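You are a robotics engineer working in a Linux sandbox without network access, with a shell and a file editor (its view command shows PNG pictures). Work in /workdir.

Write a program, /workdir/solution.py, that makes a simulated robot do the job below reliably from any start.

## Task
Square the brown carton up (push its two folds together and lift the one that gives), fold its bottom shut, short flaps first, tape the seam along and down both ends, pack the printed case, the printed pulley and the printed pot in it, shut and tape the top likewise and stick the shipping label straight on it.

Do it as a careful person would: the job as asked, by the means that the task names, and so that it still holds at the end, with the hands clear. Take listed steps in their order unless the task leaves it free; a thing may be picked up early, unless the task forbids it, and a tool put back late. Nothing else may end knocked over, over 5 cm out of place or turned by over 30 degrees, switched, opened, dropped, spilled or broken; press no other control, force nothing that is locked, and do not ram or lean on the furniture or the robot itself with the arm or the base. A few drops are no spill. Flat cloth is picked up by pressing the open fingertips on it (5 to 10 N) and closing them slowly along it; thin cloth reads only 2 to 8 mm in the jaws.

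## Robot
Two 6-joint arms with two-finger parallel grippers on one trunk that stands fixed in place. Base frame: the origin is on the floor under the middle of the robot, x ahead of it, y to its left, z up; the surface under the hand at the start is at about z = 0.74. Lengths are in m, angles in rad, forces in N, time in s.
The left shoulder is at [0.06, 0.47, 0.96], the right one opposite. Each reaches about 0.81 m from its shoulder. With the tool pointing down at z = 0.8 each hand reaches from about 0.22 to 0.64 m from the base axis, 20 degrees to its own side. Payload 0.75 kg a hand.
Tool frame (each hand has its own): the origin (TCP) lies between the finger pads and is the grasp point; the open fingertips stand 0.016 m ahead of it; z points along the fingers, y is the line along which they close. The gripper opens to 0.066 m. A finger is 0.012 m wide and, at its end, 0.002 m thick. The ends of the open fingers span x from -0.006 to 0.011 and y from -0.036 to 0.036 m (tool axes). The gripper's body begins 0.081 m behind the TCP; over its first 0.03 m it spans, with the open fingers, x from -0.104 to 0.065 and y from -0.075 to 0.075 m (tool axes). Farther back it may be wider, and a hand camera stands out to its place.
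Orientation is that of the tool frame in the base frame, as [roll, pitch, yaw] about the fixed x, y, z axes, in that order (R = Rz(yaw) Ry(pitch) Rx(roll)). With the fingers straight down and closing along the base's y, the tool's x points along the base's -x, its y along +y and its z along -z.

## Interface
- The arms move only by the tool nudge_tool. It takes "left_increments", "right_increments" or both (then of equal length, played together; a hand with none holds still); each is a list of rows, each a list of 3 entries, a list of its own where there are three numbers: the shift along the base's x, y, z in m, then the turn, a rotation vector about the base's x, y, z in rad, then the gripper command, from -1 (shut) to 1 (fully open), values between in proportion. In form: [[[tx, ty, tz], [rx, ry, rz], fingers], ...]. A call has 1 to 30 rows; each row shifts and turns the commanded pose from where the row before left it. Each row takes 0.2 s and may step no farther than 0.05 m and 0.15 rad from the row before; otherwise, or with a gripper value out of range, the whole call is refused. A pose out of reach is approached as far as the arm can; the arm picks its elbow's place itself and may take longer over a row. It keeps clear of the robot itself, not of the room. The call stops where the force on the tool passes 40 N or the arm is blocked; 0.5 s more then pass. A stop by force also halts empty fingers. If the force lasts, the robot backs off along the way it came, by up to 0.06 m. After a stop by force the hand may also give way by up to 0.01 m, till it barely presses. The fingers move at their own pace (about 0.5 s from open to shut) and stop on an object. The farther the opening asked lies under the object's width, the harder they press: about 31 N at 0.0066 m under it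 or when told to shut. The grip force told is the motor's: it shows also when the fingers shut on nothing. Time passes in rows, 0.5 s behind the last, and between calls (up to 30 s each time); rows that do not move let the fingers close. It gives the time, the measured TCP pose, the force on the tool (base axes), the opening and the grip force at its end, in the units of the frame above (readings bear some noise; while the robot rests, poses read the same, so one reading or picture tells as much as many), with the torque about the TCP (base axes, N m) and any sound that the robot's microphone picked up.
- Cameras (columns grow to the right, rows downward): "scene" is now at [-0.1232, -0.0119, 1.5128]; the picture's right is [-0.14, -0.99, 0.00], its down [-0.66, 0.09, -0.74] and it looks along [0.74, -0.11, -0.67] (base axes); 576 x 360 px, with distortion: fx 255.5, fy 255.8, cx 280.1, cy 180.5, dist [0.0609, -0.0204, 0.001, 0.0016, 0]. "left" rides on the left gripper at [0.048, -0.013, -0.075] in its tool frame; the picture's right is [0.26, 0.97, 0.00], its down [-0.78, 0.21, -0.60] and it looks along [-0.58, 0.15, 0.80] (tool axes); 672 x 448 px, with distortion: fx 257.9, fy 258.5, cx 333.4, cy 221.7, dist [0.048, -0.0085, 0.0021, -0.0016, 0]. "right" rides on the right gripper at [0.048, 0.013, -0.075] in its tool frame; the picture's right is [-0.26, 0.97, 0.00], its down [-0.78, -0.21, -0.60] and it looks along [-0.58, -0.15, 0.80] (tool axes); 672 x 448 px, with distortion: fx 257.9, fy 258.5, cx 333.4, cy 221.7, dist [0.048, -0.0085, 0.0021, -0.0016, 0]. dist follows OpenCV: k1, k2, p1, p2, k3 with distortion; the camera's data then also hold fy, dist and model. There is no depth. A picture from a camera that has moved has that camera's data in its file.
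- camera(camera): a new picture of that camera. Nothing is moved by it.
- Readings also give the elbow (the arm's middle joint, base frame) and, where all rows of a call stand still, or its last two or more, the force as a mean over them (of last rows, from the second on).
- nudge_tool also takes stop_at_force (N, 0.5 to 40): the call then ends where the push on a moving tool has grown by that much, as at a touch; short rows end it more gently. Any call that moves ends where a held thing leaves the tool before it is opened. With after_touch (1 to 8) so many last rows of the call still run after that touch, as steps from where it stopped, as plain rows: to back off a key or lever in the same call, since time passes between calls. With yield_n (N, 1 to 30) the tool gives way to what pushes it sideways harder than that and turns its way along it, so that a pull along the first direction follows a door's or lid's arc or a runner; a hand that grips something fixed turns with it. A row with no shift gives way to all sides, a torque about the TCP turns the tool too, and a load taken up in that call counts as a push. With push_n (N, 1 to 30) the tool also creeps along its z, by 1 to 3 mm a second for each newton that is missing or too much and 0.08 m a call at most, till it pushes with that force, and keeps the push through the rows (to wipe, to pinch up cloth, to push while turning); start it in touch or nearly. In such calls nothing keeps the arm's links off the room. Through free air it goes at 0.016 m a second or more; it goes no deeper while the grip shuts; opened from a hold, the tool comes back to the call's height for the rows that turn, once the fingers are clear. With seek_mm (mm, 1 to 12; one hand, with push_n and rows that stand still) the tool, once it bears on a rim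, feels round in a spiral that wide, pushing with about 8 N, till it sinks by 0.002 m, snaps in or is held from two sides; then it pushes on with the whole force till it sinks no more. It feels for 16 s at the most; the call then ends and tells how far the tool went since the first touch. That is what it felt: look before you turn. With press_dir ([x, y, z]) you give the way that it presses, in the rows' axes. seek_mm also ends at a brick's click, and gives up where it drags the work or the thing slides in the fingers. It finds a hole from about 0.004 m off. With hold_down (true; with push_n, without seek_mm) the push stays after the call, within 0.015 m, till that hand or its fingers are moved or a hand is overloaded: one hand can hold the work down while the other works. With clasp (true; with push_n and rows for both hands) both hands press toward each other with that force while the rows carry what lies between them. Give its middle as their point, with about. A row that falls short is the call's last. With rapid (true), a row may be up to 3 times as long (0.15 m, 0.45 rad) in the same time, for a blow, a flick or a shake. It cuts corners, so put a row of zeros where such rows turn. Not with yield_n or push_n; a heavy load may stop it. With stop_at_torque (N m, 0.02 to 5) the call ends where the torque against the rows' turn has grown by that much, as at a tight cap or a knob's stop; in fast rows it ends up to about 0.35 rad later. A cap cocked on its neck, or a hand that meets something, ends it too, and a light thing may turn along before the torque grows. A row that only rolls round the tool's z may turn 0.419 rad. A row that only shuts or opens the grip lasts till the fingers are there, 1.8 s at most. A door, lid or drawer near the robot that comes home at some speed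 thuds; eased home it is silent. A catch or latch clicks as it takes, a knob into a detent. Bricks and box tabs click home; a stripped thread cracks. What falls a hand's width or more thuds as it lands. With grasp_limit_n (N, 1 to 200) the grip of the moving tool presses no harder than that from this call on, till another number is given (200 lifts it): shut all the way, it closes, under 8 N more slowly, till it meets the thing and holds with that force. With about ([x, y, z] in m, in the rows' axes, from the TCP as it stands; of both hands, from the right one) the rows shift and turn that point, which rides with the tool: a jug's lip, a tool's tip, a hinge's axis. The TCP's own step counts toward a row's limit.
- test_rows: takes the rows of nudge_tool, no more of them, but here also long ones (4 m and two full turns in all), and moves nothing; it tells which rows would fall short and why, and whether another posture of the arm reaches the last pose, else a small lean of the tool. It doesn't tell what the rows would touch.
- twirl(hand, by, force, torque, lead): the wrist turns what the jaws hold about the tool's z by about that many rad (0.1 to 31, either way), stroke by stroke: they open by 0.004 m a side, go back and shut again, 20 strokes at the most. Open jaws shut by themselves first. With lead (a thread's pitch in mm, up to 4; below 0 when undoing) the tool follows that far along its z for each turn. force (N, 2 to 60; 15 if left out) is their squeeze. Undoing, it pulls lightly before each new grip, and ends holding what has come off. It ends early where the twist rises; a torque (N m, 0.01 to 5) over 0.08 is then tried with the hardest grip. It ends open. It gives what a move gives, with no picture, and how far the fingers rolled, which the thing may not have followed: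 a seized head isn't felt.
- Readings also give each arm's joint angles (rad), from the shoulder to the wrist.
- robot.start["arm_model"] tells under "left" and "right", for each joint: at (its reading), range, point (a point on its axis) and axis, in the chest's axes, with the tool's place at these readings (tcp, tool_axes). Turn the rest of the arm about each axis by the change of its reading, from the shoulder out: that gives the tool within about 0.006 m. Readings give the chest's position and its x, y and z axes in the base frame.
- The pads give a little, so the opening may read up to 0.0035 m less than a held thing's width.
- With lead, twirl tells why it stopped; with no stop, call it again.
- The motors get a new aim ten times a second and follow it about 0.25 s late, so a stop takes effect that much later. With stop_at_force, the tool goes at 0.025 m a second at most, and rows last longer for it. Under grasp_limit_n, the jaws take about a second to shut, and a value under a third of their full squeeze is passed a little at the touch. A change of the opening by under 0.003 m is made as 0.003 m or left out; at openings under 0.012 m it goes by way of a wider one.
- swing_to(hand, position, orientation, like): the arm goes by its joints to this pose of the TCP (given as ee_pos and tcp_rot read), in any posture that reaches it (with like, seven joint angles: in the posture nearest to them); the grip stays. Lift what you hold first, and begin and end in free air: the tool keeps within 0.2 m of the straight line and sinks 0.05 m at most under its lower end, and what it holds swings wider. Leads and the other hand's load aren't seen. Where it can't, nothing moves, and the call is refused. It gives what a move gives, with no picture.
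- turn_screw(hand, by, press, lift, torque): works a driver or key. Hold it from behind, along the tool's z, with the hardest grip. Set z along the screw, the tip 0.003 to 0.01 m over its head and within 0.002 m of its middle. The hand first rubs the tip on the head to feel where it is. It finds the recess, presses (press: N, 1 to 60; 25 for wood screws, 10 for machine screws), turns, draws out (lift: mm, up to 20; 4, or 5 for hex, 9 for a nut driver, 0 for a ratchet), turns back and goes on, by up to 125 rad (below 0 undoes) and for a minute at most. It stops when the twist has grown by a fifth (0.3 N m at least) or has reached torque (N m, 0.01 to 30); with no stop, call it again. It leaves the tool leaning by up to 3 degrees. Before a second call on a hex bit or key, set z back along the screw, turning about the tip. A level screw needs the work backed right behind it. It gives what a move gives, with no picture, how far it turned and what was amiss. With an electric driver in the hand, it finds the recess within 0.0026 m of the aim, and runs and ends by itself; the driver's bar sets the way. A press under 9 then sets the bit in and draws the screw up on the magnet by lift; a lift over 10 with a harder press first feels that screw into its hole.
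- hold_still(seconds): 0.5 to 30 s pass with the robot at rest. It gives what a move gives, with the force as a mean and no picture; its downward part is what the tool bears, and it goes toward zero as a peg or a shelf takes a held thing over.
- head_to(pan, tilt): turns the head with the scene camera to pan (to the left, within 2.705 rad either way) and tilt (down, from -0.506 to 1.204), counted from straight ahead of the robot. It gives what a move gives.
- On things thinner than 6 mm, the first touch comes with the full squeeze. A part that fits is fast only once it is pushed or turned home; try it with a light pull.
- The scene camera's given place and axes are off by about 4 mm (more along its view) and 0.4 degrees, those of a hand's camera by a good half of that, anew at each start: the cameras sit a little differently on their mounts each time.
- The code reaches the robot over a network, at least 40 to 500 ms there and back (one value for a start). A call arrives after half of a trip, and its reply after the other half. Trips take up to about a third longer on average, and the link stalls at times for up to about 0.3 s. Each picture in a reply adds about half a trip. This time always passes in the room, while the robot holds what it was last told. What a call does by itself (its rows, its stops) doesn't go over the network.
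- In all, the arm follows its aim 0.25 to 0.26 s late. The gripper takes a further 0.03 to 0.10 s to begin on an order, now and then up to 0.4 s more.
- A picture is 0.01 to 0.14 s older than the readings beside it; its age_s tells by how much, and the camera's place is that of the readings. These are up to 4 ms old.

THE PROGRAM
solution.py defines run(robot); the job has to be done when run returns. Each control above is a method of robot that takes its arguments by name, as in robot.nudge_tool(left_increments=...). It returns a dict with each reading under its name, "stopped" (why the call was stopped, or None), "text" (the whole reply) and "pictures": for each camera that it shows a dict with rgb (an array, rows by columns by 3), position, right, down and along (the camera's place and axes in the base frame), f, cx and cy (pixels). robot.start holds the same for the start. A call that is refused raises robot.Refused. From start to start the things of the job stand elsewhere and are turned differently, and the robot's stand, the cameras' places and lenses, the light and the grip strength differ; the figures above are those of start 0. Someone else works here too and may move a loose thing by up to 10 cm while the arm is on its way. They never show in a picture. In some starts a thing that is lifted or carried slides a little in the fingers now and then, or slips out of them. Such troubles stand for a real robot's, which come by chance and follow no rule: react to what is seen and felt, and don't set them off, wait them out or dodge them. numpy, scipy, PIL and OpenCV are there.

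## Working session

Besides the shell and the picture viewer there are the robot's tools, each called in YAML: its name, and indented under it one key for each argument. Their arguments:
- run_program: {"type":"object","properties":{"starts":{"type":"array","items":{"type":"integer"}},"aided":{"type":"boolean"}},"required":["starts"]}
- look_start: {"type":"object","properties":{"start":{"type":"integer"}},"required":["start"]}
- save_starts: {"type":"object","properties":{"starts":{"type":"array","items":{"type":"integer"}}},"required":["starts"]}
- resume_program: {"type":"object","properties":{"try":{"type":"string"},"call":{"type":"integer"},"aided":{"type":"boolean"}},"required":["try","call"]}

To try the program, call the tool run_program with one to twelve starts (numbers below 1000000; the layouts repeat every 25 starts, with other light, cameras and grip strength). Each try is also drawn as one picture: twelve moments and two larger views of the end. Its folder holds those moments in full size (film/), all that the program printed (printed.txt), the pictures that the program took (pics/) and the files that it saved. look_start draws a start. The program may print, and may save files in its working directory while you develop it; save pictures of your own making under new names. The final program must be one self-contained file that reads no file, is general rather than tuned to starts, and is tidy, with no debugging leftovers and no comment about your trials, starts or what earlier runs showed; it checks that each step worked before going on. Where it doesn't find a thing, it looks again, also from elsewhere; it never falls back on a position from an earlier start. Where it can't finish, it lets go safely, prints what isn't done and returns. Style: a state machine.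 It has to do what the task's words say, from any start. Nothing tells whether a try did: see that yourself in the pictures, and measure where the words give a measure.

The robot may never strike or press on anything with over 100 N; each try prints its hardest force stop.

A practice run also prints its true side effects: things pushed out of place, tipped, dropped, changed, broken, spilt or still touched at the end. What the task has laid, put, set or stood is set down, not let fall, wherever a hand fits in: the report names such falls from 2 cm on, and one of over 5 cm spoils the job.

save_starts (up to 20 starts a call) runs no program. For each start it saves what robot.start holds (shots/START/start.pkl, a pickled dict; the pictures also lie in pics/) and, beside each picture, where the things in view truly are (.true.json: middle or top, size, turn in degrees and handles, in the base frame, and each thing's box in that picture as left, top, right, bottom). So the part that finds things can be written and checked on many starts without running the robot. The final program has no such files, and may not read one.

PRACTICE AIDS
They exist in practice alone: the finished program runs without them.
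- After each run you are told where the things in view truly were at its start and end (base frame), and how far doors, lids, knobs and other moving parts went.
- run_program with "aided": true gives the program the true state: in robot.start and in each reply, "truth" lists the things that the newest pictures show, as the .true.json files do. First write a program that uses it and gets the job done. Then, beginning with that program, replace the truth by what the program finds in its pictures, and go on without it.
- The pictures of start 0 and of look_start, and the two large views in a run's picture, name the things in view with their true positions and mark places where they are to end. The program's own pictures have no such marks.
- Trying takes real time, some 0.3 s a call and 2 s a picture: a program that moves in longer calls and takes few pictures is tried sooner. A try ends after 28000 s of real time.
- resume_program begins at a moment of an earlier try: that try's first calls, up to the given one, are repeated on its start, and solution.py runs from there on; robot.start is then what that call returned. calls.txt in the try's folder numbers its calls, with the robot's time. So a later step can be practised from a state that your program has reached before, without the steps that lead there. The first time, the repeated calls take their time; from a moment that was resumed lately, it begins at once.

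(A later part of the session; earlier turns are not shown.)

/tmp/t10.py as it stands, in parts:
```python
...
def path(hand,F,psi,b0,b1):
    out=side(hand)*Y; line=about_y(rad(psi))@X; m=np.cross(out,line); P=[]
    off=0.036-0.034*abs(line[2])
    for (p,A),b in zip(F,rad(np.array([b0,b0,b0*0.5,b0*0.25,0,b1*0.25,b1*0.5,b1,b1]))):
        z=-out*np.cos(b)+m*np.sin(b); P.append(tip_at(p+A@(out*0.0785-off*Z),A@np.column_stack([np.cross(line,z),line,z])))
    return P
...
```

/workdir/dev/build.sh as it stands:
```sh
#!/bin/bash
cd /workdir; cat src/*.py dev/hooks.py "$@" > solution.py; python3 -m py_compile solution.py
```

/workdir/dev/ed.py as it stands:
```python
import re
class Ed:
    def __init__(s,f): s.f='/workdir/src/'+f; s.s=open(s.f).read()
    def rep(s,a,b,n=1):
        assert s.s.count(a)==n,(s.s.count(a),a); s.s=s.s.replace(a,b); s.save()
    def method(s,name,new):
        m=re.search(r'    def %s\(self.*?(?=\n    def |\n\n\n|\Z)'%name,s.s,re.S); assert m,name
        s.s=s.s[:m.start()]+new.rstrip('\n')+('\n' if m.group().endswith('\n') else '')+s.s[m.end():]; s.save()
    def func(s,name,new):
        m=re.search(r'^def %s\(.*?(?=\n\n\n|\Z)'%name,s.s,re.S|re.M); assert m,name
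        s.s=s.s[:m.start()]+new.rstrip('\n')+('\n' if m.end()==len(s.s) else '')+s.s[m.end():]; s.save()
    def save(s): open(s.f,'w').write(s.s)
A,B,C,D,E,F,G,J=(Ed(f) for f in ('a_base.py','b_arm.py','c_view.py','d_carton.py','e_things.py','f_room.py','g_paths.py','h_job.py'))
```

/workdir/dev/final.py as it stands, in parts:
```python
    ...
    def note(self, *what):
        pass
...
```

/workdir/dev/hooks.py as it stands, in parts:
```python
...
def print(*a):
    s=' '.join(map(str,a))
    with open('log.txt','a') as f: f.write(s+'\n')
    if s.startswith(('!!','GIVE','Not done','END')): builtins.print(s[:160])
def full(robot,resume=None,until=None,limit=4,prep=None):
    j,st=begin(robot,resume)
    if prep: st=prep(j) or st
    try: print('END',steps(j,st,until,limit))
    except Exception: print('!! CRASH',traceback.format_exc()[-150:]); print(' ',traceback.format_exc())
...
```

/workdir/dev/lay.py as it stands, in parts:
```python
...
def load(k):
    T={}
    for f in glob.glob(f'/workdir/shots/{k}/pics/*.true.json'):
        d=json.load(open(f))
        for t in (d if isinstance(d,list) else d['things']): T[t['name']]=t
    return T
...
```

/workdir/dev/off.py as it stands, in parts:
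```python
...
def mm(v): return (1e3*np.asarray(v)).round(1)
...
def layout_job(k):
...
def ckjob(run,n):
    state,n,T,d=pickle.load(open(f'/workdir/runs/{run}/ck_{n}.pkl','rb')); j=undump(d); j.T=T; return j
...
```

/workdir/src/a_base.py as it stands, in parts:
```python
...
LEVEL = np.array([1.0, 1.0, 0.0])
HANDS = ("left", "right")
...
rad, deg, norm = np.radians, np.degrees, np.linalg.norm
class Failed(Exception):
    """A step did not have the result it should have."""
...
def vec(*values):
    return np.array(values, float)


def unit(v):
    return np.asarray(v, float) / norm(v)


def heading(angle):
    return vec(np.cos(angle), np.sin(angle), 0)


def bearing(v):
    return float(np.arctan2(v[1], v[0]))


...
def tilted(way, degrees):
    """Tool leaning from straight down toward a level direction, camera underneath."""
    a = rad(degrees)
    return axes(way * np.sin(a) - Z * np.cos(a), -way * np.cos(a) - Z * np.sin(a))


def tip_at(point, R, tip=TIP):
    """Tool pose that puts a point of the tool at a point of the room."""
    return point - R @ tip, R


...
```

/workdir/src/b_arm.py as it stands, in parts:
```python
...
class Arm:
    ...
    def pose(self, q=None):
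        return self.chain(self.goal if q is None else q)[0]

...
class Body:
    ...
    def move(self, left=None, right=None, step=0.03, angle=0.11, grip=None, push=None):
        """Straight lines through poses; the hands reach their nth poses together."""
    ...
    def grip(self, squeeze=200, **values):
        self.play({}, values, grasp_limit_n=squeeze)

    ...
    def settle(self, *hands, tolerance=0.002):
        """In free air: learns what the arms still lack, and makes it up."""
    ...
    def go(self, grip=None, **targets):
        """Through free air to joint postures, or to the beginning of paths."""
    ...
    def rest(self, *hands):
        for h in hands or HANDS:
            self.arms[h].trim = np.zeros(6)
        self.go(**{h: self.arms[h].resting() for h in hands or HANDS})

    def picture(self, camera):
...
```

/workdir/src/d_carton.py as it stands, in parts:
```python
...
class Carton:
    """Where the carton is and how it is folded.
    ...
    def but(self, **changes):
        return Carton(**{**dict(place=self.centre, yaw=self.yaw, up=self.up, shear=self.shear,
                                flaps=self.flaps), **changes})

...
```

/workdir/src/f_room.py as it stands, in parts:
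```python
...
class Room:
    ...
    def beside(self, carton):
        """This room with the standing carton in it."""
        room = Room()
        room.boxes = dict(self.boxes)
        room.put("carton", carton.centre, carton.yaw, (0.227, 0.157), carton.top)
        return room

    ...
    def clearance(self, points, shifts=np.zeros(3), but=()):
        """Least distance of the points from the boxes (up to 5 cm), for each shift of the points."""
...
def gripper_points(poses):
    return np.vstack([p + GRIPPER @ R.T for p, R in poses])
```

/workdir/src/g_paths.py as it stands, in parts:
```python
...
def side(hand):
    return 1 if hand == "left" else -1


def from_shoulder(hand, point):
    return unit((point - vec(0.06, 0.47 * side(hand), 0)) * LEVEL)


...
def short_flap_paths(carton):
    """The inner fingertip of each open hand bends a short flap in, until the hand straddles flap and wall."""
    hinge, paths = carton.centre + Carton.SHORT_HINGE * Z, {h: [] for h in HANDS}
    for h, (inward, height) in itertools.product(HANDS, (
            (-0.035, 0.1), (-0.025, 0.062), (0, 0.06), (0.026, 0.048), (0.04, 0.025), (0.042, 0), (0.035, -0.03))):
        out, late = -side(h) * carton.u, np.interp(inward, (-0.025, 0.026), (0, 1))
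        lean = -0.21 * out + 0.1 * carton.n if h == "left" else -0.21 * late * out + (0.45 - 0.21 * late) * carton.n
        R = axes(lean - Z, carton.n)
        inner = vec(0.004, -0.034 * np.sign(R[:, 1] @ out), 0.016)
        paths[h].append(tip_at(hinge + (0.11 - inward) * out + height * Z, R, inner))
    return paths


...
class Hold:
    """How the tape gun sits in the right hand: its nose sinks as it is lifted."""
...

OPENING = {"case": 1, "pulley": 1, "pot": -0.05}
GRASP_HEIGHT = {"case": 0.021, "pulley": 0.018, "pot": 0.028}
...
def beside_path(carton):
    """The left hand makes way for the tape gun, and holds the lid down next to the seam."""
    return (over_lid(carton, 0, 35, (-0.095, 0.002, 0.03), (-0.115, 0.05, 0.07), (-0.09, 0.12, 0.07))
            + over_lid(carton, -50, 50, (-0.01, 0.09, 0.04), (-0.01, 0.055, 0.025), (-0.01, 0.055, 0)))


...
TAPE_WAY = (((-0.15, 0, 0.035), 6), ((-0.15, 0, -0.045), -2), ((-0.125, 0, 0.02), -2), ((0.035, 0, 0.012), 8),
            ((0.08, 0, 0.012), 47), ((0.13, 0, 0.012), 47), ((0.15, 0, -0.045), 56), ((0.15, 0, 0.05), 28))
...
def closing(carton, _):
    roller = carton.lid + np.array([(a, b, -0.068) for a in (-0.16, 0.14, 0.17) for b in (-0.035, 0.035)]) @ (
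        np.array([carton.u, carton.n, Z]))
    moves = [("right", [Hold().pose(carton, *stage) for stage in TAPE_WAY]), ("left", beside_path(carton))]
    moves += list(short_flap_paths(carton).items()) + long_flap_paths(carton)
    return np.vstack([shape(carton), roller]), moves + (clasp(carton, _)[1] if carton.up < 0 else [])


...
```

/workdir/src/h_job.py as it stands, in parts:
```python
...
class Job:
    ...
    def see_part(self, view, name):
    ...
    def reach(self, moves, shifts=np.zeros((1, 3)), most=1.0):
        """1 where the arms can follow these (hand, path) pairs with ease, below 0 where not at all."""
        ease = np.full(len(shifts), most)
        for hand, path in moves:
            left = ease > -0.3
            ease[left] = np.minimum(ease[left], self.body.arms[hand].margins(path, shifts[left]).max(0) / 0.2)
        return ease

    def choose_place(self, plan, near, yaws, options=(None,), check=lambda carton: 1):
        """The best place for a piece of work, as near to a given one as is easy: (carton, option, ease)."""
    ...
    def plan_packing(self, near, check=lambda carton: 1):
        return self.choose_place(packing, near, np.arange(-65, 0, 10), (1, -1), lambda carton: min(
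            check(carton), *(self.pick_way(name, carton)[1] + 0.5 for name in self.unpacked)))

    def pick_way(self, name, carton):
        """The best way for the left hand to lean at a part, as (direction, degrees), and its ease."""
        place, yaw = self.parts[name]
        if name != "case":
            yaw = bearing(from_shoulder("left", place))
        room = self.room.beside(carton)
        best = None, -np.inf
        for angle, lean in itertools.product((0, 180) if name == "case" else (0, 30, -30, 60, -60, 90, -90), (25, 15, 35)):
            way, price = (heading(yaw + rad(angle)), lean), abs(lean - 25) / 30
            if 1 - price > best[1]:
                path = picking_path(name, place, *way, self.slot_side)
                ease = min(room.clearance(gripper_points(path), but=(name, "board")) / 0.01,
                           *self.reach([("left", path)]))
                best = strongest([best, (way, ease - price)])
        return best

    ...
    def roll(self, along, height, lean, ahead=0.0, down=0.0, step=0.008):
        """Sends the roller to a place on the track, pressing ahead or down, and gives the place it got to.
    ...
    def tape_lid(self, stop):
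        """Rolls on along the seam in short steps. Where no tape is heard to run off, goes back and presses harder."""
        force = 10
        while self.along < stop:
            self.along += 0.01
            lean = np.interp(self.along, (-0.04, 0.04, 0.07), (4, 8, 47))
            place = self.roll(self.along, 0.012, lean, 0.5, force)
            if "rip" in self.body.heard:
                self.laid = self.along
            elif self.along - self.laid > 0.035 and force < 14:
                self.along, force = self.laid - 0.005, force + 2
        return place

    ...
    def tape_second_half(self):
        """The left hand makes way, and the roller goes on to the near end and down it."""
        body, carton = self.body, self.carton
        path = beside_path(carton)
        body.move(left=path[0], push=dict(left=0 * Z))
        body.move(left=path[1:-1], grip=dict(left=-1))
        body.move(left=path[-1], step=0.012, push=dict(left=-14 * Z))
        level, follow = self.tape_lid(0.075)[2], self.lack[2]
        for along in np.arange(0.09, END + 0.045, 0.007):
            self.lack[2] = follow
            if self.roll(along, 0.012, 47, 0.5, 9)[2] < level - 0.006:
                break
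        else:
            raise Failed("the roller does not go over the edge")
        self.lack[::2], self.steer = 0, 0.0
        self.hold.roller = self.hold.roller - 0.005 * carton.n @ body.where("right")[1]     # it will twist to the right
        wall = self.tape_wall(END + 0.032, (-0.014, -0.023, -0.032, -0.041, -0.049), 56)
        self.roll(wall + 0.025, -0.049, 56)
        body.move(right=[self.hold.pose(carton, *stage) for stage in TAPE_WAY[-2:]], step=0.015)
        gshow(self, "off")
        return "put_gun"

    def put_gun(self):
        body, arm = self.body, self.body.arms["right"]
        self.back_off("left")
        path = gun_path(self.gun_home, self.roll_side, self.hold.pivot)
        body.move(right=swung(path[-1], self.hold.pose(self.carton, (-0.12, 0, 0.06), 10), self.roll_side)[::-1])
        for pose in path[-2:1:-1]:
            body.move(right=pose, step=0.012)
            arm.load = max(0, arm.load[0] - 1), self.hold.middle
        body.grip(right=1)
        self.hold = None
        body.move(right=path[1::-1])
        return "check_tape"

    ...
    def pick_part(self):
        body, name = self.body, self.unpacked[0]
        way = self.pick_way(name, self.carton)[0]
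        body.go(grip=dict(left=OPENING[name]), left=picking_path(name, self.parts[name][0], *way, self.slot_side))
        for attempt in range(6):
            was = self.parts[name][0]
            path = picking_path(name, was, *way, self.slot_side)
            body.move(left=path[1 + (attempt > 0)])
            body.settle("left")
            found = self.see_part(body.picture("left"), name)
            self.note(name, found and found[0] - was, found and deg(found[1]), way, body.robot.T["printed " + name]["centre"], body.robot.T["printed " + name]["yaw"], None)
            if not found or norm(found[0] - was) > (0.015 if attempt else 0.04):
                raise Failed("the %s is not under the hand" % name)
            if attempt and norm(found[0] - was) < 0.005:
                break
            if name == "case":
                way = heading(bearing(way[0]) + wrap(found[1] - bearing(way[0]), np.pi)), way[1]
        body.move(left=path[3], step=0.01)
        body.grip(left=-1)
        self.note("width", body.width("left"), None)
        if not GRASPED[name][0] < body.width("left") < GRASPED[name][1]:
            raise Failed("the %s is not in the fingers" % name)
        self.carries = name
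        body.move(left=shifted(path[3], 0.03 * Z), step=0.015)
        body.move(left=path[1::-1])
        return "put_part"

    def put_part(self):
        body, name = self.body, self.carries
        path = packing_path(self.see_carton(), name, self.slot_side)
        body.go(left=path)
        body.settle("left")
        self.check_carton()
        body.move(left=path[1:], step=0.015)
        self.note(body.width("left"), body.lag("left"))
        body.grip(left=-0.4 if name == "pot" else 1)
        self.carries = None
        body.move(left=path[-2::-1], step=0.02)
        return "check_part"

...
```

```bash
cd /workdir; cat > /tmp/t.py <<'E'
exec(open('/workdir/dev/off.py').read())
j=ckjob('130_start30',426); print(j.carton.centre,deg(j.carton.yaw),j.room.front)
for n,(m,R,h) in j.room.boxes.items(): print(n,m,deg(bearing(R[:,0])).round(),h)
xs=np.arange(0.30,0.46,0.02); ys=np.arange(0.12,-0.13,-0.02)
for yaw in (-35,-25,-15,-5):
    c=j.carton.but(yaw=rad(yaw)); pts,moves=closing(c,None)
    c2=c.but(place=c.centre-0.012*c.u,yaw=c.yaw-0.05)
    moves=[("right",[Hold().pose(c2,*s) for s in TAPE_WAY])]+moves
    print('yaw',yaw)
    for x in xs:
        away=np.array([vec(x,y,0)-c.foot*LEVEL for y in ys])
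        E=[j.reach([m],away,2.0) for m in moves]+[j.room.clearance(pts,away)/0.015]+[j.room.clearance(gripper_points(p),away)/0.015 for _,p in moves[1:]]
        E=np.array(E); print('%.2f'%x,' '.join('%5.1f:%-2d'%(max(-9,E[:,k].min()),E[:,k].argmin()) for k in range(len(ys))))
print(ys,len(moves))
E
OMP_NUM_THREADS=1 python3 /tmp/t.py
```

```text
[0.35 0.06 0.79] -27.489592509110995 0.2220000000000001
trunk [-0.03  0.    0.  ] 0.0 [0.2  0.6  0.83]
leaflet [0.79 0.   0.  ] 0.0 [0.1 0.6 1. ]
gun handle [ 0.36 -0.37  0.  ] 27.0 [0.06 0.01 0.79]
gun roll [ 0.46 -0.29  0.  ] 27.0 [0.05 0.05 0.8 ]
gun roller [ 0.58 -0.3   0.  ] 27.0 [0.02 0.02 0.8 ]
feeder [ 0.58 -0.14  0.  ] -10.0 [0.06 0.06 0.81]
label [ 0.55 -0.13  0.  ] -10.0 [0.06 0.04 0.81]
board [0.5  0.39 0.  ] 39.0 [0.15 0.07 0.75]
yaw -35
0.30  -9.0:0   -8.7:0   -7.8:0   -6.8:0   -5.8:0   -4.9:0   -3.9:0   -3.0:0   -2.0:0   -1.7:9   -1.7:9   -1.7:9   -1.7:9 
0.32  -9.0:0   -8.5:0   -7.5:0   -6.6:0   -5.6:0   -4.6:0   -3.7:0   -2.7:0   -1.7:0   -0.8:0   -0.4:9   -0.4:9   -0.4:9 
0.34  -9.0:0   -8.3:0   -7.3:0   -6.3:0   -5.4:0   -4.4:0   -3.4:0   -2.5:0   -1.5:0   -0.5:0   -0.6:9   -0.2:7   -0.4:9 
0.36  -9.0:0   -8.1:0   -7.1:0   -6.2:0   -5.2:0   -4.2:0   -3.2:0   -2.2:0   -1.3:0   -1.6:9   -1.3:9   -0.6:9   -0.8:9 
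0.38  -9.0:0   -8.0:0   -7.0:0   -6.0:0   -5.0:0   -4.0:0   -3.0:0   -2.1:0   -1.2:9   -2.3:9   -1.7:9   -1.6:9   -1.3:9 
0.40  -8.8:0   -7.8:0   -6.9:0   -5.9:0   -4.9:0   -3.9:0   -2.9:0   -1.9:0   -2.2:9   -2.3:9   -2.3:9   -1.9:9   -1.9:9 
0.42  -8.7:0   -7.7:0   -6.8:0   -5.8:0   -4.8:0   -3.8:0   -2.8:0   -1.8:0   -2.0:9   -2.3:9   -2.3:9   -2.3:9   -2.3:9 
0.44  -8.7:0   -7.7:0   -6.7:0   -5.7:0   -4.7:0   -3.7:0   -2.7:0   -2.3:9   -2.0:9   -2.3:9   -2.3:9   -2.5:9   -2.9:9 
0.46  -8.6:0   -7.6:0   -6.6:0   -5.6:0   -4.6:0   -3.6:0   -2.6:0   -2.3:9   -2.3:9   -2.1:9   -2.4:9   -3.3:9   -3.8:9 
yaw -25
0.30  -6.3:0   -5.4:0   -4.4:0   -3.5:0   -2.5:0   -2.3:9   -2.3:9   -2.3:9   -2.3:9   -2.3:9   -2.3:9   -2.3:9   -2.3:9 
0.32  -6.1:0   -5.1:0   -4.1:0   -3.2:0   -2.2:0   -1.3:0   -1.0:9   -1.0:9   -1.0:9   -1.0:9   -1.0:9   -1.0:9   -1.0:9 
0.34  -5.8:0   -4.8:0   -3.9:0   -2.9:0   -2.0:0   -1.0:0   -0.0:0    0.1:2    0.2:2   -0.6:9   -0.9:9   -1.1:9   -0.4:9 
0.36  -5.6:0   -4.6:0   -3.6:0   -2.7:0   -1.7:0   -0.7:0   -0.0:9   -0.3:9   -0.5:9   -0.5:9   -1.8:9   -1.9:9   -1.1:9 
0.38  -5.4:0   -4.4:0   -3.4:0   -2.5:0   -1.5:0   -0.5:0   -0.8:9   -1.6:9   -1.6:9   -1.7:9   -2.0:9   -2.2:9   -2.3:9 
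0.40  -5.2:0   -4.2:0   -3.3:0   -2.3:0   -1.3:0   -0.8:9   -1.1:9   -1.9:9   -1.8:9   -1.8:9   -2.3:9   -2.3:9   -2.3:9 
0.42  -5.1:0   -4.1:0   -3.1:4   -2.5:4   -1.8:4   -1.2:4   -1.8:9   -2.3:9   -2.3:9   -2.2:9   -2.3:9   -2.3:9   -2.4:9 
0.44  -5.2:4   -4.5:4   -3.9:4   -3.2:4   -2.6:4   -2.0:4   -1.6:9   -2.3:9   -2.3:9   -2.3:9   -2.1:9   -2.3:9   -2.6:9 
0.46  -5.9:4   -5.2:4   -4.6:4   -4.0:4   -3.4:4   -2.8:4   -2.2:4   -2.3:9   -2.4:9   -2.3:9   -2.7:9   -3.0:9   -3.5:9 
yaw -15
0.30  -2.7:0   -2.6:9   -2.6:9   -2.6:9   -2.6:9   -2.6:9   -2.6:9   -2.6:9   -2.6:9   -2.6:9   -2.6:9   -2.6:9   -2.6:9 
0.32  -2.6:4   -1.9:4   -1.2:9   -5.5:2   -1.2:9   -1.2:9   -1.2:9   -1.2:9   -1.2:9   -1.2:9   -1.2:9   -1.2:9   -1.2:9 
0.34  -3.2:4   -2.5:4   -1.8:4   -1.1:4   -0.4:4   -0.0:2   -0.2:2   -0.3:2   -0.4:2   -0.2:2   -0.4:9   -1.0:9   -1.3:9 
0.36  -3.9:4   -3.2:4   -2.4:4   -1.7:4   -1.1:4   -0.4:4   -0.0:2   -0.5:9   -1.2:9   -1.5:9   -0.6:9   -1.1:9   -2.3:9 
0.38  -4.5:4   -3.8:4   -3.1:4   -2.4:4   -1.8:4   -1.1:4   -0.6:1   -0.8:9   -1.6:9   -2.2:9   -1.5:9   -2.1:9   -2.3:9 
0.40  -5.2:4   -4.5:4   -3.8:4   -3.2:4   -2.5:4   -1.9:4   -1.3:1   -1.5:9   -2.3:9   -2.3:9   -2.3:9   -2.1:9   -2.3:9 
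0.42  -5.9:4   -5.2:4   -4.5:4   -3.9:4   -3.3:4   -2.6:4   -2.1:1   -1.6:1   -2.3:9   -2.3:9   -2.3:9   -2.1:9   -2.3:9 
0.44  -6.6:4   -5.9:4   -5.3:4   -4.6:4   -4.0:4   -3.4:4   -2.9:1   -2.4:1   -2.3:9   -2.3:9   -2.3:9   -2.2:9   -2.3:9 
0.46  -7.3:4   -6.7:4   -6.0:4   -5.4:4   -4.8:4   -4.2:4   -3.7:1   -3.2:1   -2.8:1   -2.5:9   -2.7:9   -3.2:9   -3.3:9 
yaw -5
0.30  -3.4:4   -2.7:4   -2.5:9   -2.5:9   -2.5:9   -2.5:9   -2.5:9   -2.5:9   -2.5:9   -2.5:9   -2.5:9   -2.5:9   -2.5:9 
0.32  -4.0:4   -3.3:4   -2.5:4   -1.8:1   -1.2:1   -1.2:9   -1.2:9   -1.2:9   -1.2:9   -1.2:9   -1.2:9   -1.2:9   -1.3:3 
0.34  -4.7:4   -3.9:4   -3.2:4   -2.5:1   -1.9:1   -1.3:1   -0.7:1   -0.2:1   -0.1:2   -0.6:9   -0.8:9   -1.0:9   -1.4:3 
0.36  -5.3:4   -4.6:4   -3.8:4   -3.2:1   -2.6:1   -2.0:1   -1.5:1   -0.9:1   -0.4:1   -1.2:9   -2.1:9   -1.3:9   -1.6:3 
0.38  -5.9:4   -5.2:4   -4.5:4   -3.9:1   -3.3:1   -2.7:1   -2.2:1   -1.7:1   -1.2:1   -1.7:9   -2.2:9   -2.1:9   -1.8:3 
0.40  -6.6:4   -5.9:4   -5.2:4   -4.6:1   -4.0:1   -3.5:1   -2.9:1   -6.1:2   -2.0:1   -2.2:9   -2.3:9   -2.3:9   -2.1:3 
0.42  -7.3:4   -6.6:4   -5.9:4   -5.3:1   -4.7:1   -4.2:1   -3.7:1   -3.2:1   -2.8:1   -2.3:1   -2.3:9   -2.3:9   -2.4:3 
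0.44  -8.0:4   -7.3:4   -6.6:4   -6.0:1   -5.5:1   -5.0:1   -4.5:1   -4.0:1   -3.6:1   -3.1:1   -2.7:1   -2.3:1   -2.7:3 
0.46  -8.7:4   -8.0:4   -7.4:4   -6.8:1   -6.3:1   -5.8:1   -5.3:1   -4.8:1   -4.4:1   -3.9:1   -3.6:1   -3.3:9   -3.4:9 
[ 0.12  0.1   0.08  0.06  0.04  0.02 -0.   -0.02 -0.04 -0.06 -0.08 -0.1  -0.12] 9
```

```bash
cd /workdir; grep -n "rise\|def but\|def folded" src/d_carton.py; sed -n 1,60p src/d_carton.py; python3 - <<'E'
exec(open('/workdir/dev/ed.py').read())
G.rep('''    moves = [("right", [Hold().pose(carton, *stage) for stage in TAPE_WAY]), ("left", beside_path(carton))]
''','''    pushed = carton.but(place=carton.centre - 0.012 * carton.u, yaw=carton.yaw - 0.05)     # as the folding leaves it
    moves = [("right", [Hold().pose(c, *stage) for stage in TAPE_WAY]) for c in (pushed, carton)]
    moves += [("left", beside_path(carton))]
''')
G.rep('''    """The inner fingertip of each open hand bends a short flap in, until the hand straddles flap and wall."""
    hinge, paths = carton.centre + Carton.SHORT_HINGE * Z, {h: [] for h in HANDS}
''','''    """The inner fingertip of each open hand bends a short flap in, until the hand straddles flap and wall.

    If the carton is askew, the hands work nearer to its sharp corners, which squares it.
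    """
    hinge, paths = carton.centre + Carton.SHORT_HINGE * Z, {h: [] for h in HANDS}
    corner = np.clip(0.15 * carton.rise @ carton.u, -0.03, 0.03) * carton.rise
''')
G.rep('''        paths[h].append(tip_at(hinge + (0.11 - inward) * out + height * Z, R, inner))
''','''        aside = -side(h) * np.interp(height, (-0.03, 0.025), (0.3, 1)) * corner
        paths[h].append(tip_at(hinge + (0.11 - inward) * out + aside + height * Z, R, inner))
''')
J.rep('''        force = 10
        while self.along < stop:
            self.along += 0.01
            lean = np.interp(self.along, (-0.04, 0.04, 0.07), (4, 8, 47))
            place = self.roll(self.along, 0.012, lean, 0.5, force)
''','''        force = 10
        while self.along < stop:
            self.along += 0.01
            lean = np.interp(self.along, (-0.04, 0.04, 0.07), (4, 8, 47))
            place = self.roll(self.along, 0.012, lean, 0.5, force * np.interp(lean, (8, 47), (1, 0.75)))
''')
J.rep("if self.roll(along, 0.012, 47, 0.5, 9)[2] < level - 0.006:","if self.roll(along, 0.012, 47, 0.5, 7.5)[2] < level - 0.006:")
J.rep('''        for pose in path[-2:1:-1]:
            body.move(right=pose, step=0.012)
            arm.load = max(0, arm.load[0] - 1), self.hold.middle
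        body.grip(right=1)
''','''        for pose in path[-2:2:-1]:
            body.move(right=pose, step=0.012)
            arm.load = max(0, arm.load[0] - 1), self.hold.middle
        with contextlib.suppress(Failed):       # the handle may meet the table a little early
            body.move(right=path[2], step=0.008)
        body.grip(right=1)
''')
E
cat > /tmp/x.py <<'E'
def run(robot): full(robot,('130_start30',86),'take_gun',limit=2)
E
dev/build.sh /tmp/x.py
```

```text
23:        self.rise = self.u * np.cos(rad(shear)) + self.w * np.sin(rad(shear))       # along the short walls
34:    def but(self, **changes):
38:    def folded(self, short, long):
46:        corner = self.centre - self.LENGTH / 2 * self.u - self.WIDTH / 2 * self.rise
48:        for k, side in enumerate((self.LENGTH * self.u, self.WIDTH * self.rise,
49:                                  -self.LENGTH * self.u, -self.WIDTH * self.rise)):


# ---------------------------------------------------------------- the carton

class Carton:
    """Where the carton is and how it is folded.

    Its axes: u along its length, v from bottom to top, w from the front wall to the back wall.
    `shear` is the angle between the walls; `flaps` holds how far the short and the long flaps
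    are folded in, at the bottom and at the top.
    """
    LENGTH, WIDTH, BOARD = 0.22, 0.15, 0.0035       # inside, and the board's thickness
    SHORT_HINGE, LONG_HINGE, FLAP = 0.0465, 0.0505, 0.0755

    def __init__(self, place, yaw, up, shear=90, flaps=((0, 0), (0, 0))):
        """up: 0 lying on its front wall, -1 bottom up, 1 top up."""
        self.yaw, self.up, self.shear, self.flaps = yaw, up, shear, flaps
        self.u = heading(yaw)
        self.n = np.cross(Z, self.u)
        self.v = up * Z if up else self.n
        self.w = np.cross(self.u, self.v)
        self.R = np.column_stack([self.u, self.v, self.w])
        self.rise = self.u * np.cos(rad(shear)) + self.w * np.sin(rad(shear))       # along the short walls
        if not up:
            height = self.WIDTH / 2 * np.sin(rad(shear)) + self.BOARD
        else:
            height = self.LONG_HINGE + (self.BOARD if flaps[up < 0][1] > 45 else self.FLAP)
        self.centre = vec(place[0], place[1], TABLE + height)
        self.foot = vec(place[0], place[1], TABLE)
        self.lid = self.centre + (self.LONG_HINGE + self.BOARD) * Z
        self.top = self.lid[2] + self.FLAP * np.cos(rad(min(flaps[up > 0])))
        self.track = np.column_stack([-self.u, self.n, Z])      # the tape's axes: ahead, across and up

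    def but(self, **changes):
        return Carton(**{**dict(place=self.centre, yaw=self.yaw, up=self.up, shear=self.shear,
                                flaps=self.flaps), **changes})

    def folded(self, short, long):
        """The same carton with the flaps of its upper end folded so far."""
        flaps = list(self.flaps)
        flaps[self.up > 0] = short, long
        return self.but(flaps=tuple(flaps))

    def panels(self):
        """Outer faces of walls and flaps, each as a corner, two sides and whether it is a flap."""
        corner = self.centre - self.LENGTH / 2 * self.u - self.WIDTH / 2 * self.rise
        panels = []
        for k, side in enumerate((self.LENGTH * self.u, self.WIDTH * self.rise,
                                  -self.LENGTH * self.u, -self.WIDTH * self.rise)):
            along = unit(side)
            out = np.cross(self.v, along)
            hinge = (self.LONG_HINGE, self.SHORT_HINGE)[k % 2]
            panels.append((corner + self.BOARD * out - hinge * self.v, side, 2 * hinge * self.v, False))
            for end, angles in zip((-self.v, self.v), self.flaps):
                a = rad(angles[1 - k % 2])
                face = out * np.cos(a) + end * np.sin(a)
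                panels.append((corner + hinge * end + self.BOARD * face + 0.003 * along, side - 0.006 * along,
                               self.FLAP * (end * np.cos(a) - out * np.sin(a)), True))
            corner = corner + side
        return panels
```

resume_program:
  try: "runs/130_start30"
  call: 86
  aided: true

```text
start 30: the program ran to its end; ended at 220 s after 33 calls; force stops 0; side effects: carton back bottom is still touched; carton front bottom is still touched; picture: runs/131_start30/film.png
truly, at the start (base frame, m): brown carton middle [0.377, 0.071, 0.742], turned -113.0 degrees; printed case middle [0.564, 0.456, 0.763], turned 137.0 degrees; brown carton inside top [0.335, 0.088, 0.818], turned -113.0 degrees; printed pulley middle [0.493, 0.394, 0.764], turned 131.0 degrees; printed pot middle [0.422, 0.331, 0.769], turned 131.0 degrees; shipping label middle [0.565, -0.132, 0.815], turned -97.0 degrees; parts board middle [0.493, 0.394, 0.744], turned 131.0 degrees; brown carton back bottom flap middle [0.237, -0.033, 0.751], turned to 0.0 degrees (shut 90.0, open 0.0); brown carton back wall middle [0.318, -0.067, 0.751], turned to 178.0 degrees (shut 90.0, open 0.0); brown carton front bottom flap middle [0.295, 0.105, 0.742], turned to 0.0 degrees (shut 90.0, open 0.0); brown carton left bottom flap middle [0.312, 0.136, 0.748], turned to 0.0 degrees (shut 90.0, open 0.0); brown carton left wall middle [0.39, 0.103, 0.748], turned to 2.0 degrees (shut 90.0, open 0.0); brown carton back top flap middle [0.4, -0.102, 0.751], turned to 0.0 degrees (shut 90.0, open 0.0); brown carton front top flap middle [0.458, 0.036, 0.742], turned to 0.0 degrees (shut 90.0, open 0.0); brown carton left top flap middle [0.469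, 0.07, 0.748], turned to 0.0 degrees (shut 90.0, open 0.0); label feeder middle [0.591, -0.136, 0.777], turned -97.0 degrees
truly, at the end (base frame, m): brown carton middle [0.316, -0.096, 0.866], turned -35.0 degrees; printed case middle [0.564, 0.456, 0.763], turned 137.0 degrees; brown carton inside top [0.36, -0.033, 0.911], turned -35.0 degrees; shipping label middle [0.565, -0.132, 0.815], turned -97.0 degrees; brown carton left bottom flap middle [0.3, 0.007, 0.903], turned to 104.7 degrees (shut 90.0, open 0.0); brown carton left wall middle [0.271, 0.03, 0.866], turned to 87.5 degrees (shut 90.0, open 0.0); brown carton front bottom flap middle [0.338, -0.065, 0.916], turned to 90.7 degrees (shut 90.0, open 0.0); brown carton back bottom flap middle [0.387, -0.005, 0.918], turned to 88.7 degrees (shut 90.0, open 0.0); brown carton left top flap middle [0.271, 0.03, 0.781], turned to 0.0 degrees (shut 90.0, open 0.0); brown carton back wall middle [0.409, 0.026, 0.866], turned to 92.5 degrees (shut 90.0, open 0.0); brown carton right bottom flap middle [0.424, -0.076, 0.91], turned to 94.4 degrees (shut 90.0, open 0.0); brown carton front top flap middle [0.317, -0.094, 0.777], turned to 3.4 degrees (shut 90.0, open 0.0); brown carton right wall middle [0.454, -0.099, 0.866], turned to 87.5 degrees (shut 90.0, open 0.0); label feeder middle [0.591, -0.136, 0.777], turned -97.0 degrees; red tape gun middle [0.454, -0.332, 0.769], turned 19.0 degrees
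truly, parts that move: brown carton back bottom flap turns from 90 (shut) to 0 (open) degrees: 0 at the start, -5.1 to 90.5 on the way, 88.7 at the end; brown carton back wall turns from 90 (shut) to 0 (open) degrees: 178 at the start, 45 to 178 on the way, 92.5 at the end; brown carton front bottom flap turns from 90 (shut) to 0 (open) degrees: 0 at the start, -1.5 to 90.8 on the way, 90.7 at the end; brown carton left bottom flap turns from 90 (shut) to 0 (open) degrees: 0 at the start, 0 to 172 on the way, 104.7 at the end; brown carton left wall turns from 90 (shut) to 0 (open) degrees: 2 at the start, 2 to 135 on the way, 87.5 at the end; brown carton back top flap turns from 90 (shut) to 0 (open) degrees: 0 at the start, -0.4 to 4.4 on the way, 0.2 at the end; brown carton front top flap turns from 90 (shut) to 0 (open) degrees: 0 at the start, -0.7 to 3.4 on the way, 3.4 at the end; brown carton left top flap turns from 90 (shut) to 0 (open) degrees: 0 at the start, 0 to 0 on the way, 0 at the end
END take_gun
```

```bash
cd /workdir; head -12 runs/131_start30/log.txt | cut -c1-200; cat dev/plans.py; python3 - <<'E'
import pickle
L=pickle.load(open('/workdir/dev/L.pkl','rb'))
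import numpy as np
for k in range(25):
    T=L[k]['T']; o=f'{k}:'
    for n in ('case','pulley','pot'):
        t=T['printed '+n]; c=np.array(t['centre'][:2]); d=c-[0.06,0.47]
        o+=f" {n}({c[0]:.2f},{c[1]:.2f}) r{np.hypot(*d):.2f}"+(f" askew{(t['yaw']-np.degrees(np.arctan2(d[1],d[0]))+90)%180-90:.0f}" if n=='case' else '')
    print(o)
print(L[15]['T']['printed case'])
E
```

```text
#93 check 0.928  T:[369 -37 867] y-25 s75 u_z0.00 v_z-1.00
#94 2 l:lag[-5 -2  5] F[-7 13  0] r:lag[ 7 -7  6] F[-15 -16  -2]  T:[364 -36 867] y-24 s85 u_z0.00 v_z-1.00 B20/15/-1/-1
#95 4 l:lag[-1 -4  7] F[-1 -5  8] r:lag[2 4 8] F[18 13  6]  T:[364 -36 866] y-25 s88 u_z-0.00 v_z-1.00 B85/84/-2/-2
#96 6 l:lag[ 2 -1  3] F[  4 -14   2] r:lag[1 4 5] F[13 13  3]  T:[364 -35 866] y-29 s92 u_z-0.00 v_z-1.00 B131/132/-2/-2
#97 0.0082 0.0083 l:lag[4 1 2] F[  5 -10   0] r:lag[-1  3  3] F[ 1  3 -1]  T:[366 -35 867] y-32 s94 u_z0.01 v_z-1.00 B172/172/-1/-1
#102 see C[358 -31]y-35s86 0.607 
== #102 t=192 fold_long
#106 check 0.982  T:[366 -35 867] y-33 s88 u_z0.00 v_z-1.00 B95/94/-1/-1
#108 far l:lag[7 4 3] F[-1 12  3] r:lag[-2 -1 -4] F[-6 -9  0]  T:[364 -38 867] y-35 s87 u_z-0.00 v_z-1.00 B95/94/7/48
#109 far l:lag[-7 -3  1] F[-2 -4 21] r:lag[-1 -1 -3] F[-4 -7  1]  T:[364 -32 867] y-35 s88 u_z0.00 v_z-1.00 B95/94/2/90
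#112 near l:lag[-6 -2  2] F[-1  3 24] r:lag[-2 -3 -3] F[-10 -13   1]  T:[365 -30 867] y-35 s88 u_z-0.00 v_z-1.00 B95/96/44/90 T0/0/-0/4
#113 near l:lag[-5 -2  2] F[-5  2 17] r:lag[ 2 -1  1] F[ 5  7 23]  T:[365 -30 867] y-35 s88 u_z-0.00 v_z-1.00 B95/96/90/90 T0/0/-0/4
exec(open('/workdir/dev/off.py').read())
def f(c,e): return f'{c.centre[0]*100:.0f},{c.centre[1]*100:.0f},{deg(c.yaw):.0f}:{e:.1f}'.ljust(17)
for k in map(int,sys.argv[1:]):
    j=layout_job(k); o=f'{k:2d} '; t=time.time()
    try:
        g,j.slide,e=j.plan_opening(); o+=('  ' if j.is_at(g) else 'd ')+f(g,e); j.carton=tube=opened(g,j.slide,80)
        g,_,e=j.plan_closing(Carton((0.39,-0.06),rad(-30),-1,80),lambda c:j.room.clearance(shape(c))/0.015-1); o+='| '+f(g,e)+'%.1f '%j.reach([('left',stand_path(tube,g))])[0]; j.carton=g.folded(90,90).but(shear=90); j.taped=1
        gp=gun_path(j.gun); a=j.body.arms['right']; rs=np.sign(a.solve(gp[0],1)[5]); o+='g%.1f '%(a.margins(gp+swung(gp[-1],Hold().pose(j.carton,*TAPE_WAY[0]),rs))[0,0]/0.2)
        g,j.slot_side,e=j.plan_packing(Carton((0.39,0.03),rad(-30),1,90,j.carton.flaps)); g2,_,e2=j.choose_place(clasp,g,np.arange(-40,11,5),check=lambda c:min(j.reach(turning_paths(j.carton,c).items()))); o+='| '+f(g,e)+'%.1f '%j.reach(turning_paths(j.carton,g2).items())[0]; j.carton=g2
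        g,j.slot_side,e=j.plan_packing(j.carton,lambda c:j.drag_way(c)[1]+0.5); o+='  ' if j.is_at(g) else 't '; j.carton=g
        for n in j.unpacked: j.room.boxes.pop(n)
        j.unpacked=[]
        g,_,e=j.plan_closing(j.carton,lambda c:j.drag_way(c)[1]+0.5); o+='| '+('  ' if j.is_at(g) else 't ')+f(g,e); j.carton=g.folded(90,90); j.taped=2
        o+='g%.1f '%(a.margins(gp+swung(gp[-1],Hold().pose(j.carton,*TAPE_WAY[0]),rs))[0,0]/0.2)
        w,g=j.plan_labelling(); o+='| '+('  ' if j.is_at(g) else 'd ')+f(g,j.reach(labelling(g,w[0])[1])[0])+'%.1f'%j.reach([('right',peeling_path(j.label,*w))])[0]
    except Failed as e: o+='FAIL'
    print(o,'%.0fs'%(time.time()-t),flush=True)
0: case(0.45,0.30) r0.42 askew85 pulley(0.53,0.25) r0.52 pot(0.61,0.20) r0.61
1: case(0.54,0.40) r0.49 askew36 pulley(0.58,0.31) r0.54 pot(0.61,0.22) r0.60
2: case(0.53,0.34) r0.49 askew87 pulley(0.62,0.30) r0.58 pot(0.70,0.26) r0.68
3: case(0.51,0.24) r0.50 askew73 pulley(0.44,0.32) r0.41 pot(0.38,0.39) r0.33
4: case(0.46,0.16) r0.51 askew-46 pulley(0.56,0.16) r0.58 pot(0.65,0.16) r0.67
5: case(0.56,0.46) r0.50 askew-41 pulley(0.49,0.39) r0.44 pot(0.42,0.33) r0.39
6: case(0.36,0.39) r0.32 askew-90 pulley(0.45,0.35) r0.41 pot(0.54,0.32) r0.50
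7: case(0.62,0.39) r0.56 askew6 pulley(0.60,0.29) r0.57 pot(0.59,0.20) r0.60
8: case(0.43,0.18) r0.47 askew-12 pulley(0.51,0.24) r0.51 pot(0.59,0.29) r0.56
9: case(0.41,0.25) r0.42 askew19 pulley(0.44,0.34) r0.41 pot(0.47,0.42) r0.42
10: case(0.50,0.24) r0.50 askew45 pulley(0.48,0.33) r0.44 pot(0.46,0.42) r0.41
11: case(0.40,0.25) r0.41 askew-38 pulley(0.49,0.27) r0.48 pot(0.58,0.29) r0.55
12: case(0.42,0.24) r0.43 askew-20 pulley(0.50,0.29) r0.48 pot(0.58,0.34) r0.54
13: case(0.34,0.26) r0.35 askew-62 pulley(0.44,0.24) r0.44 pot(0.53,0.22) r0.53
14: case(0.55,0.40) r0.49 askew-21 pulley(0.49,0.32) r0.45 pot(0.43,0.24) r0.44
15: case(0.69,0.21) r0.68 askew89 pulley(0.61,0.26) r0.59 pot(0.52,0.31) r0.49
16: case(0.45,0.20) r0.47 askew-90 pulley(0.37,0.26) r0.38 pot(0.30,0.32) r0.28
17: case(0.45,0.44) r0.39 askew42 pulley(0.50,0.36) r0.46 pot(0.55,0.28) r0.53
18: case(0.45,0.35) r0.41 askew-34 pulley(0.53,0.40) r0.48 pot(0.61,0.45) r0.55
19: case(0.49,0.42) r0.43 askew71 pulley(0.57,0.37) r0.52 pot(0.65,0.33) r0.61
20: case(0.38,0.25) r0.39 askew-1 pulley(0.44,0.32) r0.41 pot(0.50,0.39) r0.45
21: case(0.56,0.26) r0.54 askew-77 pulley(0.47,0.29) r0.45 pot(0.38,0.31) r0.36
22: case(0.40,0.41) r0.34 askew51 pulley(0.45,0.33) r0.42 pot(0.50,0.25) r0.50
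23: case(0.59,0.21) r0.59 askew16 pulley(0.62,0.30) r0.58 pot(0.64,0.40) r0.59
24: case(0.57,0.34) r0.53 askew-12 pulley(0.52,0.26) r0.51 pot(0.47,0.18) r0.50
{'name': 'printed case', 'centre': [0.69, 0.215, 0.763], 'size': [0.081, 0.053, 0.028], 'yaw': 67.0, 'tilt': 0, 'foot_top_z': [0.749, 0.777], 'box': [-18, 296, 3, 326]}
```

View /workdir/shots/15/pics/000_scene.png

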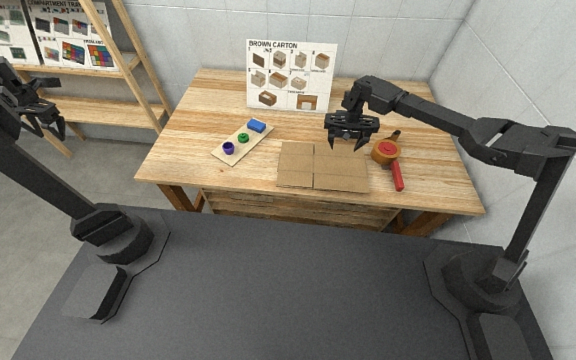

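```bash
cd /workdir; sed -n 1,91p src/a_base.py | grep -v "^$"; grep -n "PART_SIZES =\|PART_FOOT =" src/*.py; grep -n "def find_part" -A32 src/e_things.py
```

```text
"""Squares up a flat carton, tapes its bottom, packs three parts, tapes its top and labels it."""
import collections
import contextlib
import functools
import itertools
import cv2
import numpy as np
from scipy import ndimage, optimize
from scipy.spatial.transform import Rotation
X, Y, Z = np.eye(3)
LEVEL = np.array([1.0, 1.0, 0.0])
HANDS = ("left", "right")
TABLE = 0.74
TIP = np.array([0.004, 0.0, 0.016])     # middle of the fingertips' ends, tool frame
rad, deg, norm = np.radians, np.degrees, np.linalg.norm
class Failed(Exception):
    """A step did not have the result it should have."""
# ---------------------------------------------------------------- geometry
def vec(*values):
    return np.array(values, float)
def unit(v):
    return np.asarray(v, float) / norm(v)
def heading(angle):
    return vec(np.cos(angle), np.sin(angle), 0)
def bearing(v):
    return float(np.arctan2(v[1], v[0]))
def wrap(angle, period=2 * np.pi):
    return (angle + period / 2) % period - period / 2
def spin(rotvec):
    return cv2.Rodrigues(np.asarray(rotvec, float))[0]
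def turn(axis, angle):
    return spin(unit(axis) * angle)
def rotvec(R):
    return Rotation.from_matrix(R).as_rotvec()
def axes(z, x):
    """Rotation with this z axis, and its x axis as near to x as can be."""
    z = unit(z)
    x = unit(x - z * (x @ z))
    return np.column_stack([x, np.cross(z, x), z])
def tilted(way, degrees):
    """Tool leaning from straight down toward a level direction, camera underneath."""
    a = rad(degrees)
    return axes(way * np.sin(a) - Z * np.cos(a), -way * np.cos(a) - Z * np.sin(a))
def tip_at(point, R, tip=TIP):
    """Tool pose that puts a point of the tool at a point of the room."""
    return point - R @ tip, R
def shifted(pose, by):
    return pose[0] + by, pose[1]
def between(a, b, f):
    return a[0] + (b[0] - a[0]) * f, spin(rotvec(b[1] @ a[1].T) * f) @ a[1]
def about_y(a):
    c, s = np.cos(a), np.sin(a)
    return np.array([[c, 0, s], [0, 1, 0], [-s, 0, c]])
def about_z(a):
    c, s = np.cos(a), np.sin(a)
    return np.array([[c, -s, 0], [s, c, 0], [0, 0, 1]])
src/e_things.py:6:PART_SIZES = {"case": (0.081, 0.053, 0.028), "pulley": (0.052, 0.052, 0.03), "pot": (0.054, 0.054, 0.04)}
src/e_things.py:8:PART_FOOT = TABLE + 0.009
38:def find_part(view, name, foot=PART_FOOT):
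39-    """Middle of the foot of a part that stands at this height, and the bearing of its longer side; or None."""
40-    mask = cv2.morphologyEx(coloured(view, name).astype(np.float32), cv2.MORPH_CLOSE, np.ones((3, 3)))
41-    low, high = foot + vec(*PART_GIRTH[name])
42-    for blob in patches(view, mask > 0, (low + high) / 2, 0.001, 0.008):
43-        points = grid(blob.mean(0) * LEVEL, X, Y, (0.13, 0.13), 0.001)
44-        plan = points[np.minimum(view.sample(points + low * Z, mask), view.sample(points + high * Z, mask)) > 0.5]
45-        if len(plan) > 600:
46-            return plan.mean(0) + foot * Z, bearing(np.linalg.eigh(np.cov(plan.T))[1][:, -1])
47-    return None
48-
49-
50-def find_gun(view):
51-    """Middle and bearing of the lying tape gun, from its red hub and handle; or None."""
52-    red = patches(view, coloured(view, "gun"), TABLE + 0.056, 0.0015, 0.007)
53-    for hub, handle in itertools.permutations(red, 2):
54-        long_hub, long_handle = (np.sqrt(np.linalg.eigvalsh(np.cov(p.T))[-1]) for p in (hub, handle))
55-        hub, handle = hub.mean(0), view.on_plane(view.project(handle.mean(0)), (TABLE + 0.029) * Z)
56-        if long_hub < 0.026 < long_handle and abs(norm((hub - handle)[:2]) - norm(HUB - HANDLE)) < 0.015:
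57-            yaw = bearing(hub - handle) - bearing(HUB - HANDLE)
58-            return vec(*((hub + handle - about_z(yaw) @ (HUB + HANDLE)) / 2)[:2], TABLE + 0.029), yaw
59-    return None
60-
61-
62-def find_handle(view, yaw):
63-    """As find_gun, from a near view of the handle alone and its rough bearing."""
64-    for points in patches(view, coloured(view, "gun"), TABLE + 0.038, 0.0015, 0.005):
65-        way = np.linalg.eigh(np.cov(points.T))[1][:, -1]
66-        way *= np.sign(way @ heading(yaw))
67-        low, high = np.percentile(points @ way, (1, 99))
68-        if 0.1 < high - low < 0.15:
69-            middle = points.mean(0) + ((low + high) / 2 - points.mean(0) @ way) * way
70-            return vec(*(middle - about_z(bearing(way)) @ HANDLE)[:2], TABLE + 0.029), bearing(way)
```

```bash
cd /workdir; python3 - <<'E'
exec(open('/workdir/dev/ed.py').read())
G.rep('''OPENING = {"case": 1,''','''def hooking_path(name, foot, yaw):
    """The shut left fingers reach behind a part and draw it in; the case by one end, so that it turns."""
    out = from_shoulder("left", foot)
    along = heading(yaw) if name == "case" else np.cross(Z, out)
    along *= np.sign(along @ (0.3 * np.cross(Z, out) - out))
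    across = unit(out - (out @ along) * along)
    point = foot + (name == "case") * 0.027 * along
    return [tip_at(point + behind * across - (0.042 - behind) * 0.25 * (name == "case") * along + height * Z, tilted(out, 38))
            for behind, height in ((-0.03, 0.17), (0.02, 0.07), (0.05, 0.05), (0.048, 0.012), (-0.015, 0.012),
                                   (0.0, 0.07), (-0.05, 0.17))]


OPENING = {"case": 1,''')
J.rep('''        return self.choose_place(packing, near, np.arange(-65, 0, 10), (1, -1), lambda carton: min(
            check(carton), *(self.pick_way(name, carton)[1] + 0.5 for name in self.unpacked)))

    def pick_way(self, name, carton):
''','''        handy = [name for name in self.unpacked if name in self.parts and self.pick_way(name, self.room)[1] > -0.5]
        return self.choose_place(packing, near, np.arange(-65, 0, 10), (1, -1), lambda carton: min(
            [check(carton)] + [self.pick_way(name, self.room.beside(carton))[1] + 0.5 for name in handy]))

    def pick_way(self, name, room):
''')
J.rep('''        room = self.room.beside(carton)
        best = None, -np.inf
''','''        best = None, -np.inf
''')
J.rep('''        way = self.pick_way(name, self.carton)[0]
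''','''        way, ease = self.pick_way(name, self.room.beside(self.carton))
        self.note("pick", way, ease, None)
        if ease < -1:
            return "draw_part" if self.pick_way(name, self.room)[1] < -0.5 else "place_open"
''')
J.rep('''    def put_part(self):''','''    def draw_part(self):
        """Brings a part nearer that the hand cannot take where it lies."""
        body, name = self.body, self.unpacked[0]
        path = hooking_path(name, *self.parts[name])
        body.go(grip=dict(left=-1), left=path)
        body.move(left=path[1])
        body.settle("left")
        if not self.see_part(body.picture("left"), name):
            raise Failed("the %s is not under the hand" % name)
        path = hooking_path(name, *self.parts[name])
        body.move(left=path[2:5], step=0.01)
        body.move(left=path[5:])
        body.rest("left")
        return "seek_part"

    def put_part(self):''')
E
cat > /tmp/t.py <<'E'
exec(open('/workdir/dev/off.py').read())
j=layout_job(15); p=hooking_path('case',*j.parts['case']); print(j.reach([('left',p)]),[mm(a[0]) for a in p])
print(j.pick_way('case',j.room))
for r,a in ((0.66,60),(0.65,50),(0.66,40),(0.64,65)):
    f=vec(0.06,0.47,0.749)+r*heading(rad(-22)); j.parts['case']=f,rad(-22-a); print(r,a,j.pick_way('case',j.room)[1])
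E
OMP_NUM_THREADS=1 python3 /tmp/t.py; OMP_NUM_THREADS=1 python3 dev/plans.py 15 5 10 18 19 2
```

```text
[-0.28] [array([659.7, 237.5, 934.1]), array([710.6, 229.5, 834.1]), array([741.1, 224.7, 814.1]), array([739.1, 225. , 776.1]), array([675. , 235.1, 776.1]), array([690.2, 232.7, 834.1]), array([639.3, 240.7, 934.1])]
((array([0.39, 0.92, 0.  ]), 25), np.float64(-5.674000271575674))
0.66 60 -1.6186735328848267
0.65 50 -0.03719313421966858
0.66 40 0.14257009251416813
0.64 65 -1.2656103933617302
15 d 47,-10,-89:-0.1  | 41,-7,-30:0.1    1.0 g0.2 | 43,7,-30:1.0     0.4   | t 44,-9,-30:1.0    g0.4 | d 44,-5,-30:1.0    1.0 14s
 5 d 38,0,-95:-0.1    | 35,-6,-25:0.9    1.0 g1.0 | 36,8,-30:1.0     1.0   | t 36,-1,-25:0.3    g1.0 | d 45,8,-25:1.0     1.0 8s
10 d 45,-11,-98:0.1   | 39,-6,-30:0.7    0.8 g0.3 | 40,6,-30:1.0     0.8 t | t 44,-9,-30:1.0    g0.3 | d 46,0,-30:1.0     1.0 15s
18 d 41,-4,-98:1.0    | 36,-7,-25:1.0    1.0 g1.1 | 36,7,-30:1.0     1.0   | t 41,-7,-25:0.8    g1.1 | d 45,0,-25:1.0     1.0 5s
19 d 38,0,-94:0.8     | 36,-7,-25:1.0    1.0 g1.4 | 36,7,-30:1.0     1.0   | t 44,-7,-30:0.9    g1.3 | d 49,2,-20:1.0     1.0 6s
 2   47,-5,-107:0.4   | 40,-7,-30:0.6    0.0 g0.3 | 40,5,-30:1.0     0.6   | t 44,-9,-30:1.0    g0.3 | d 42,-6,-30:1.0    1.0 10s
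```

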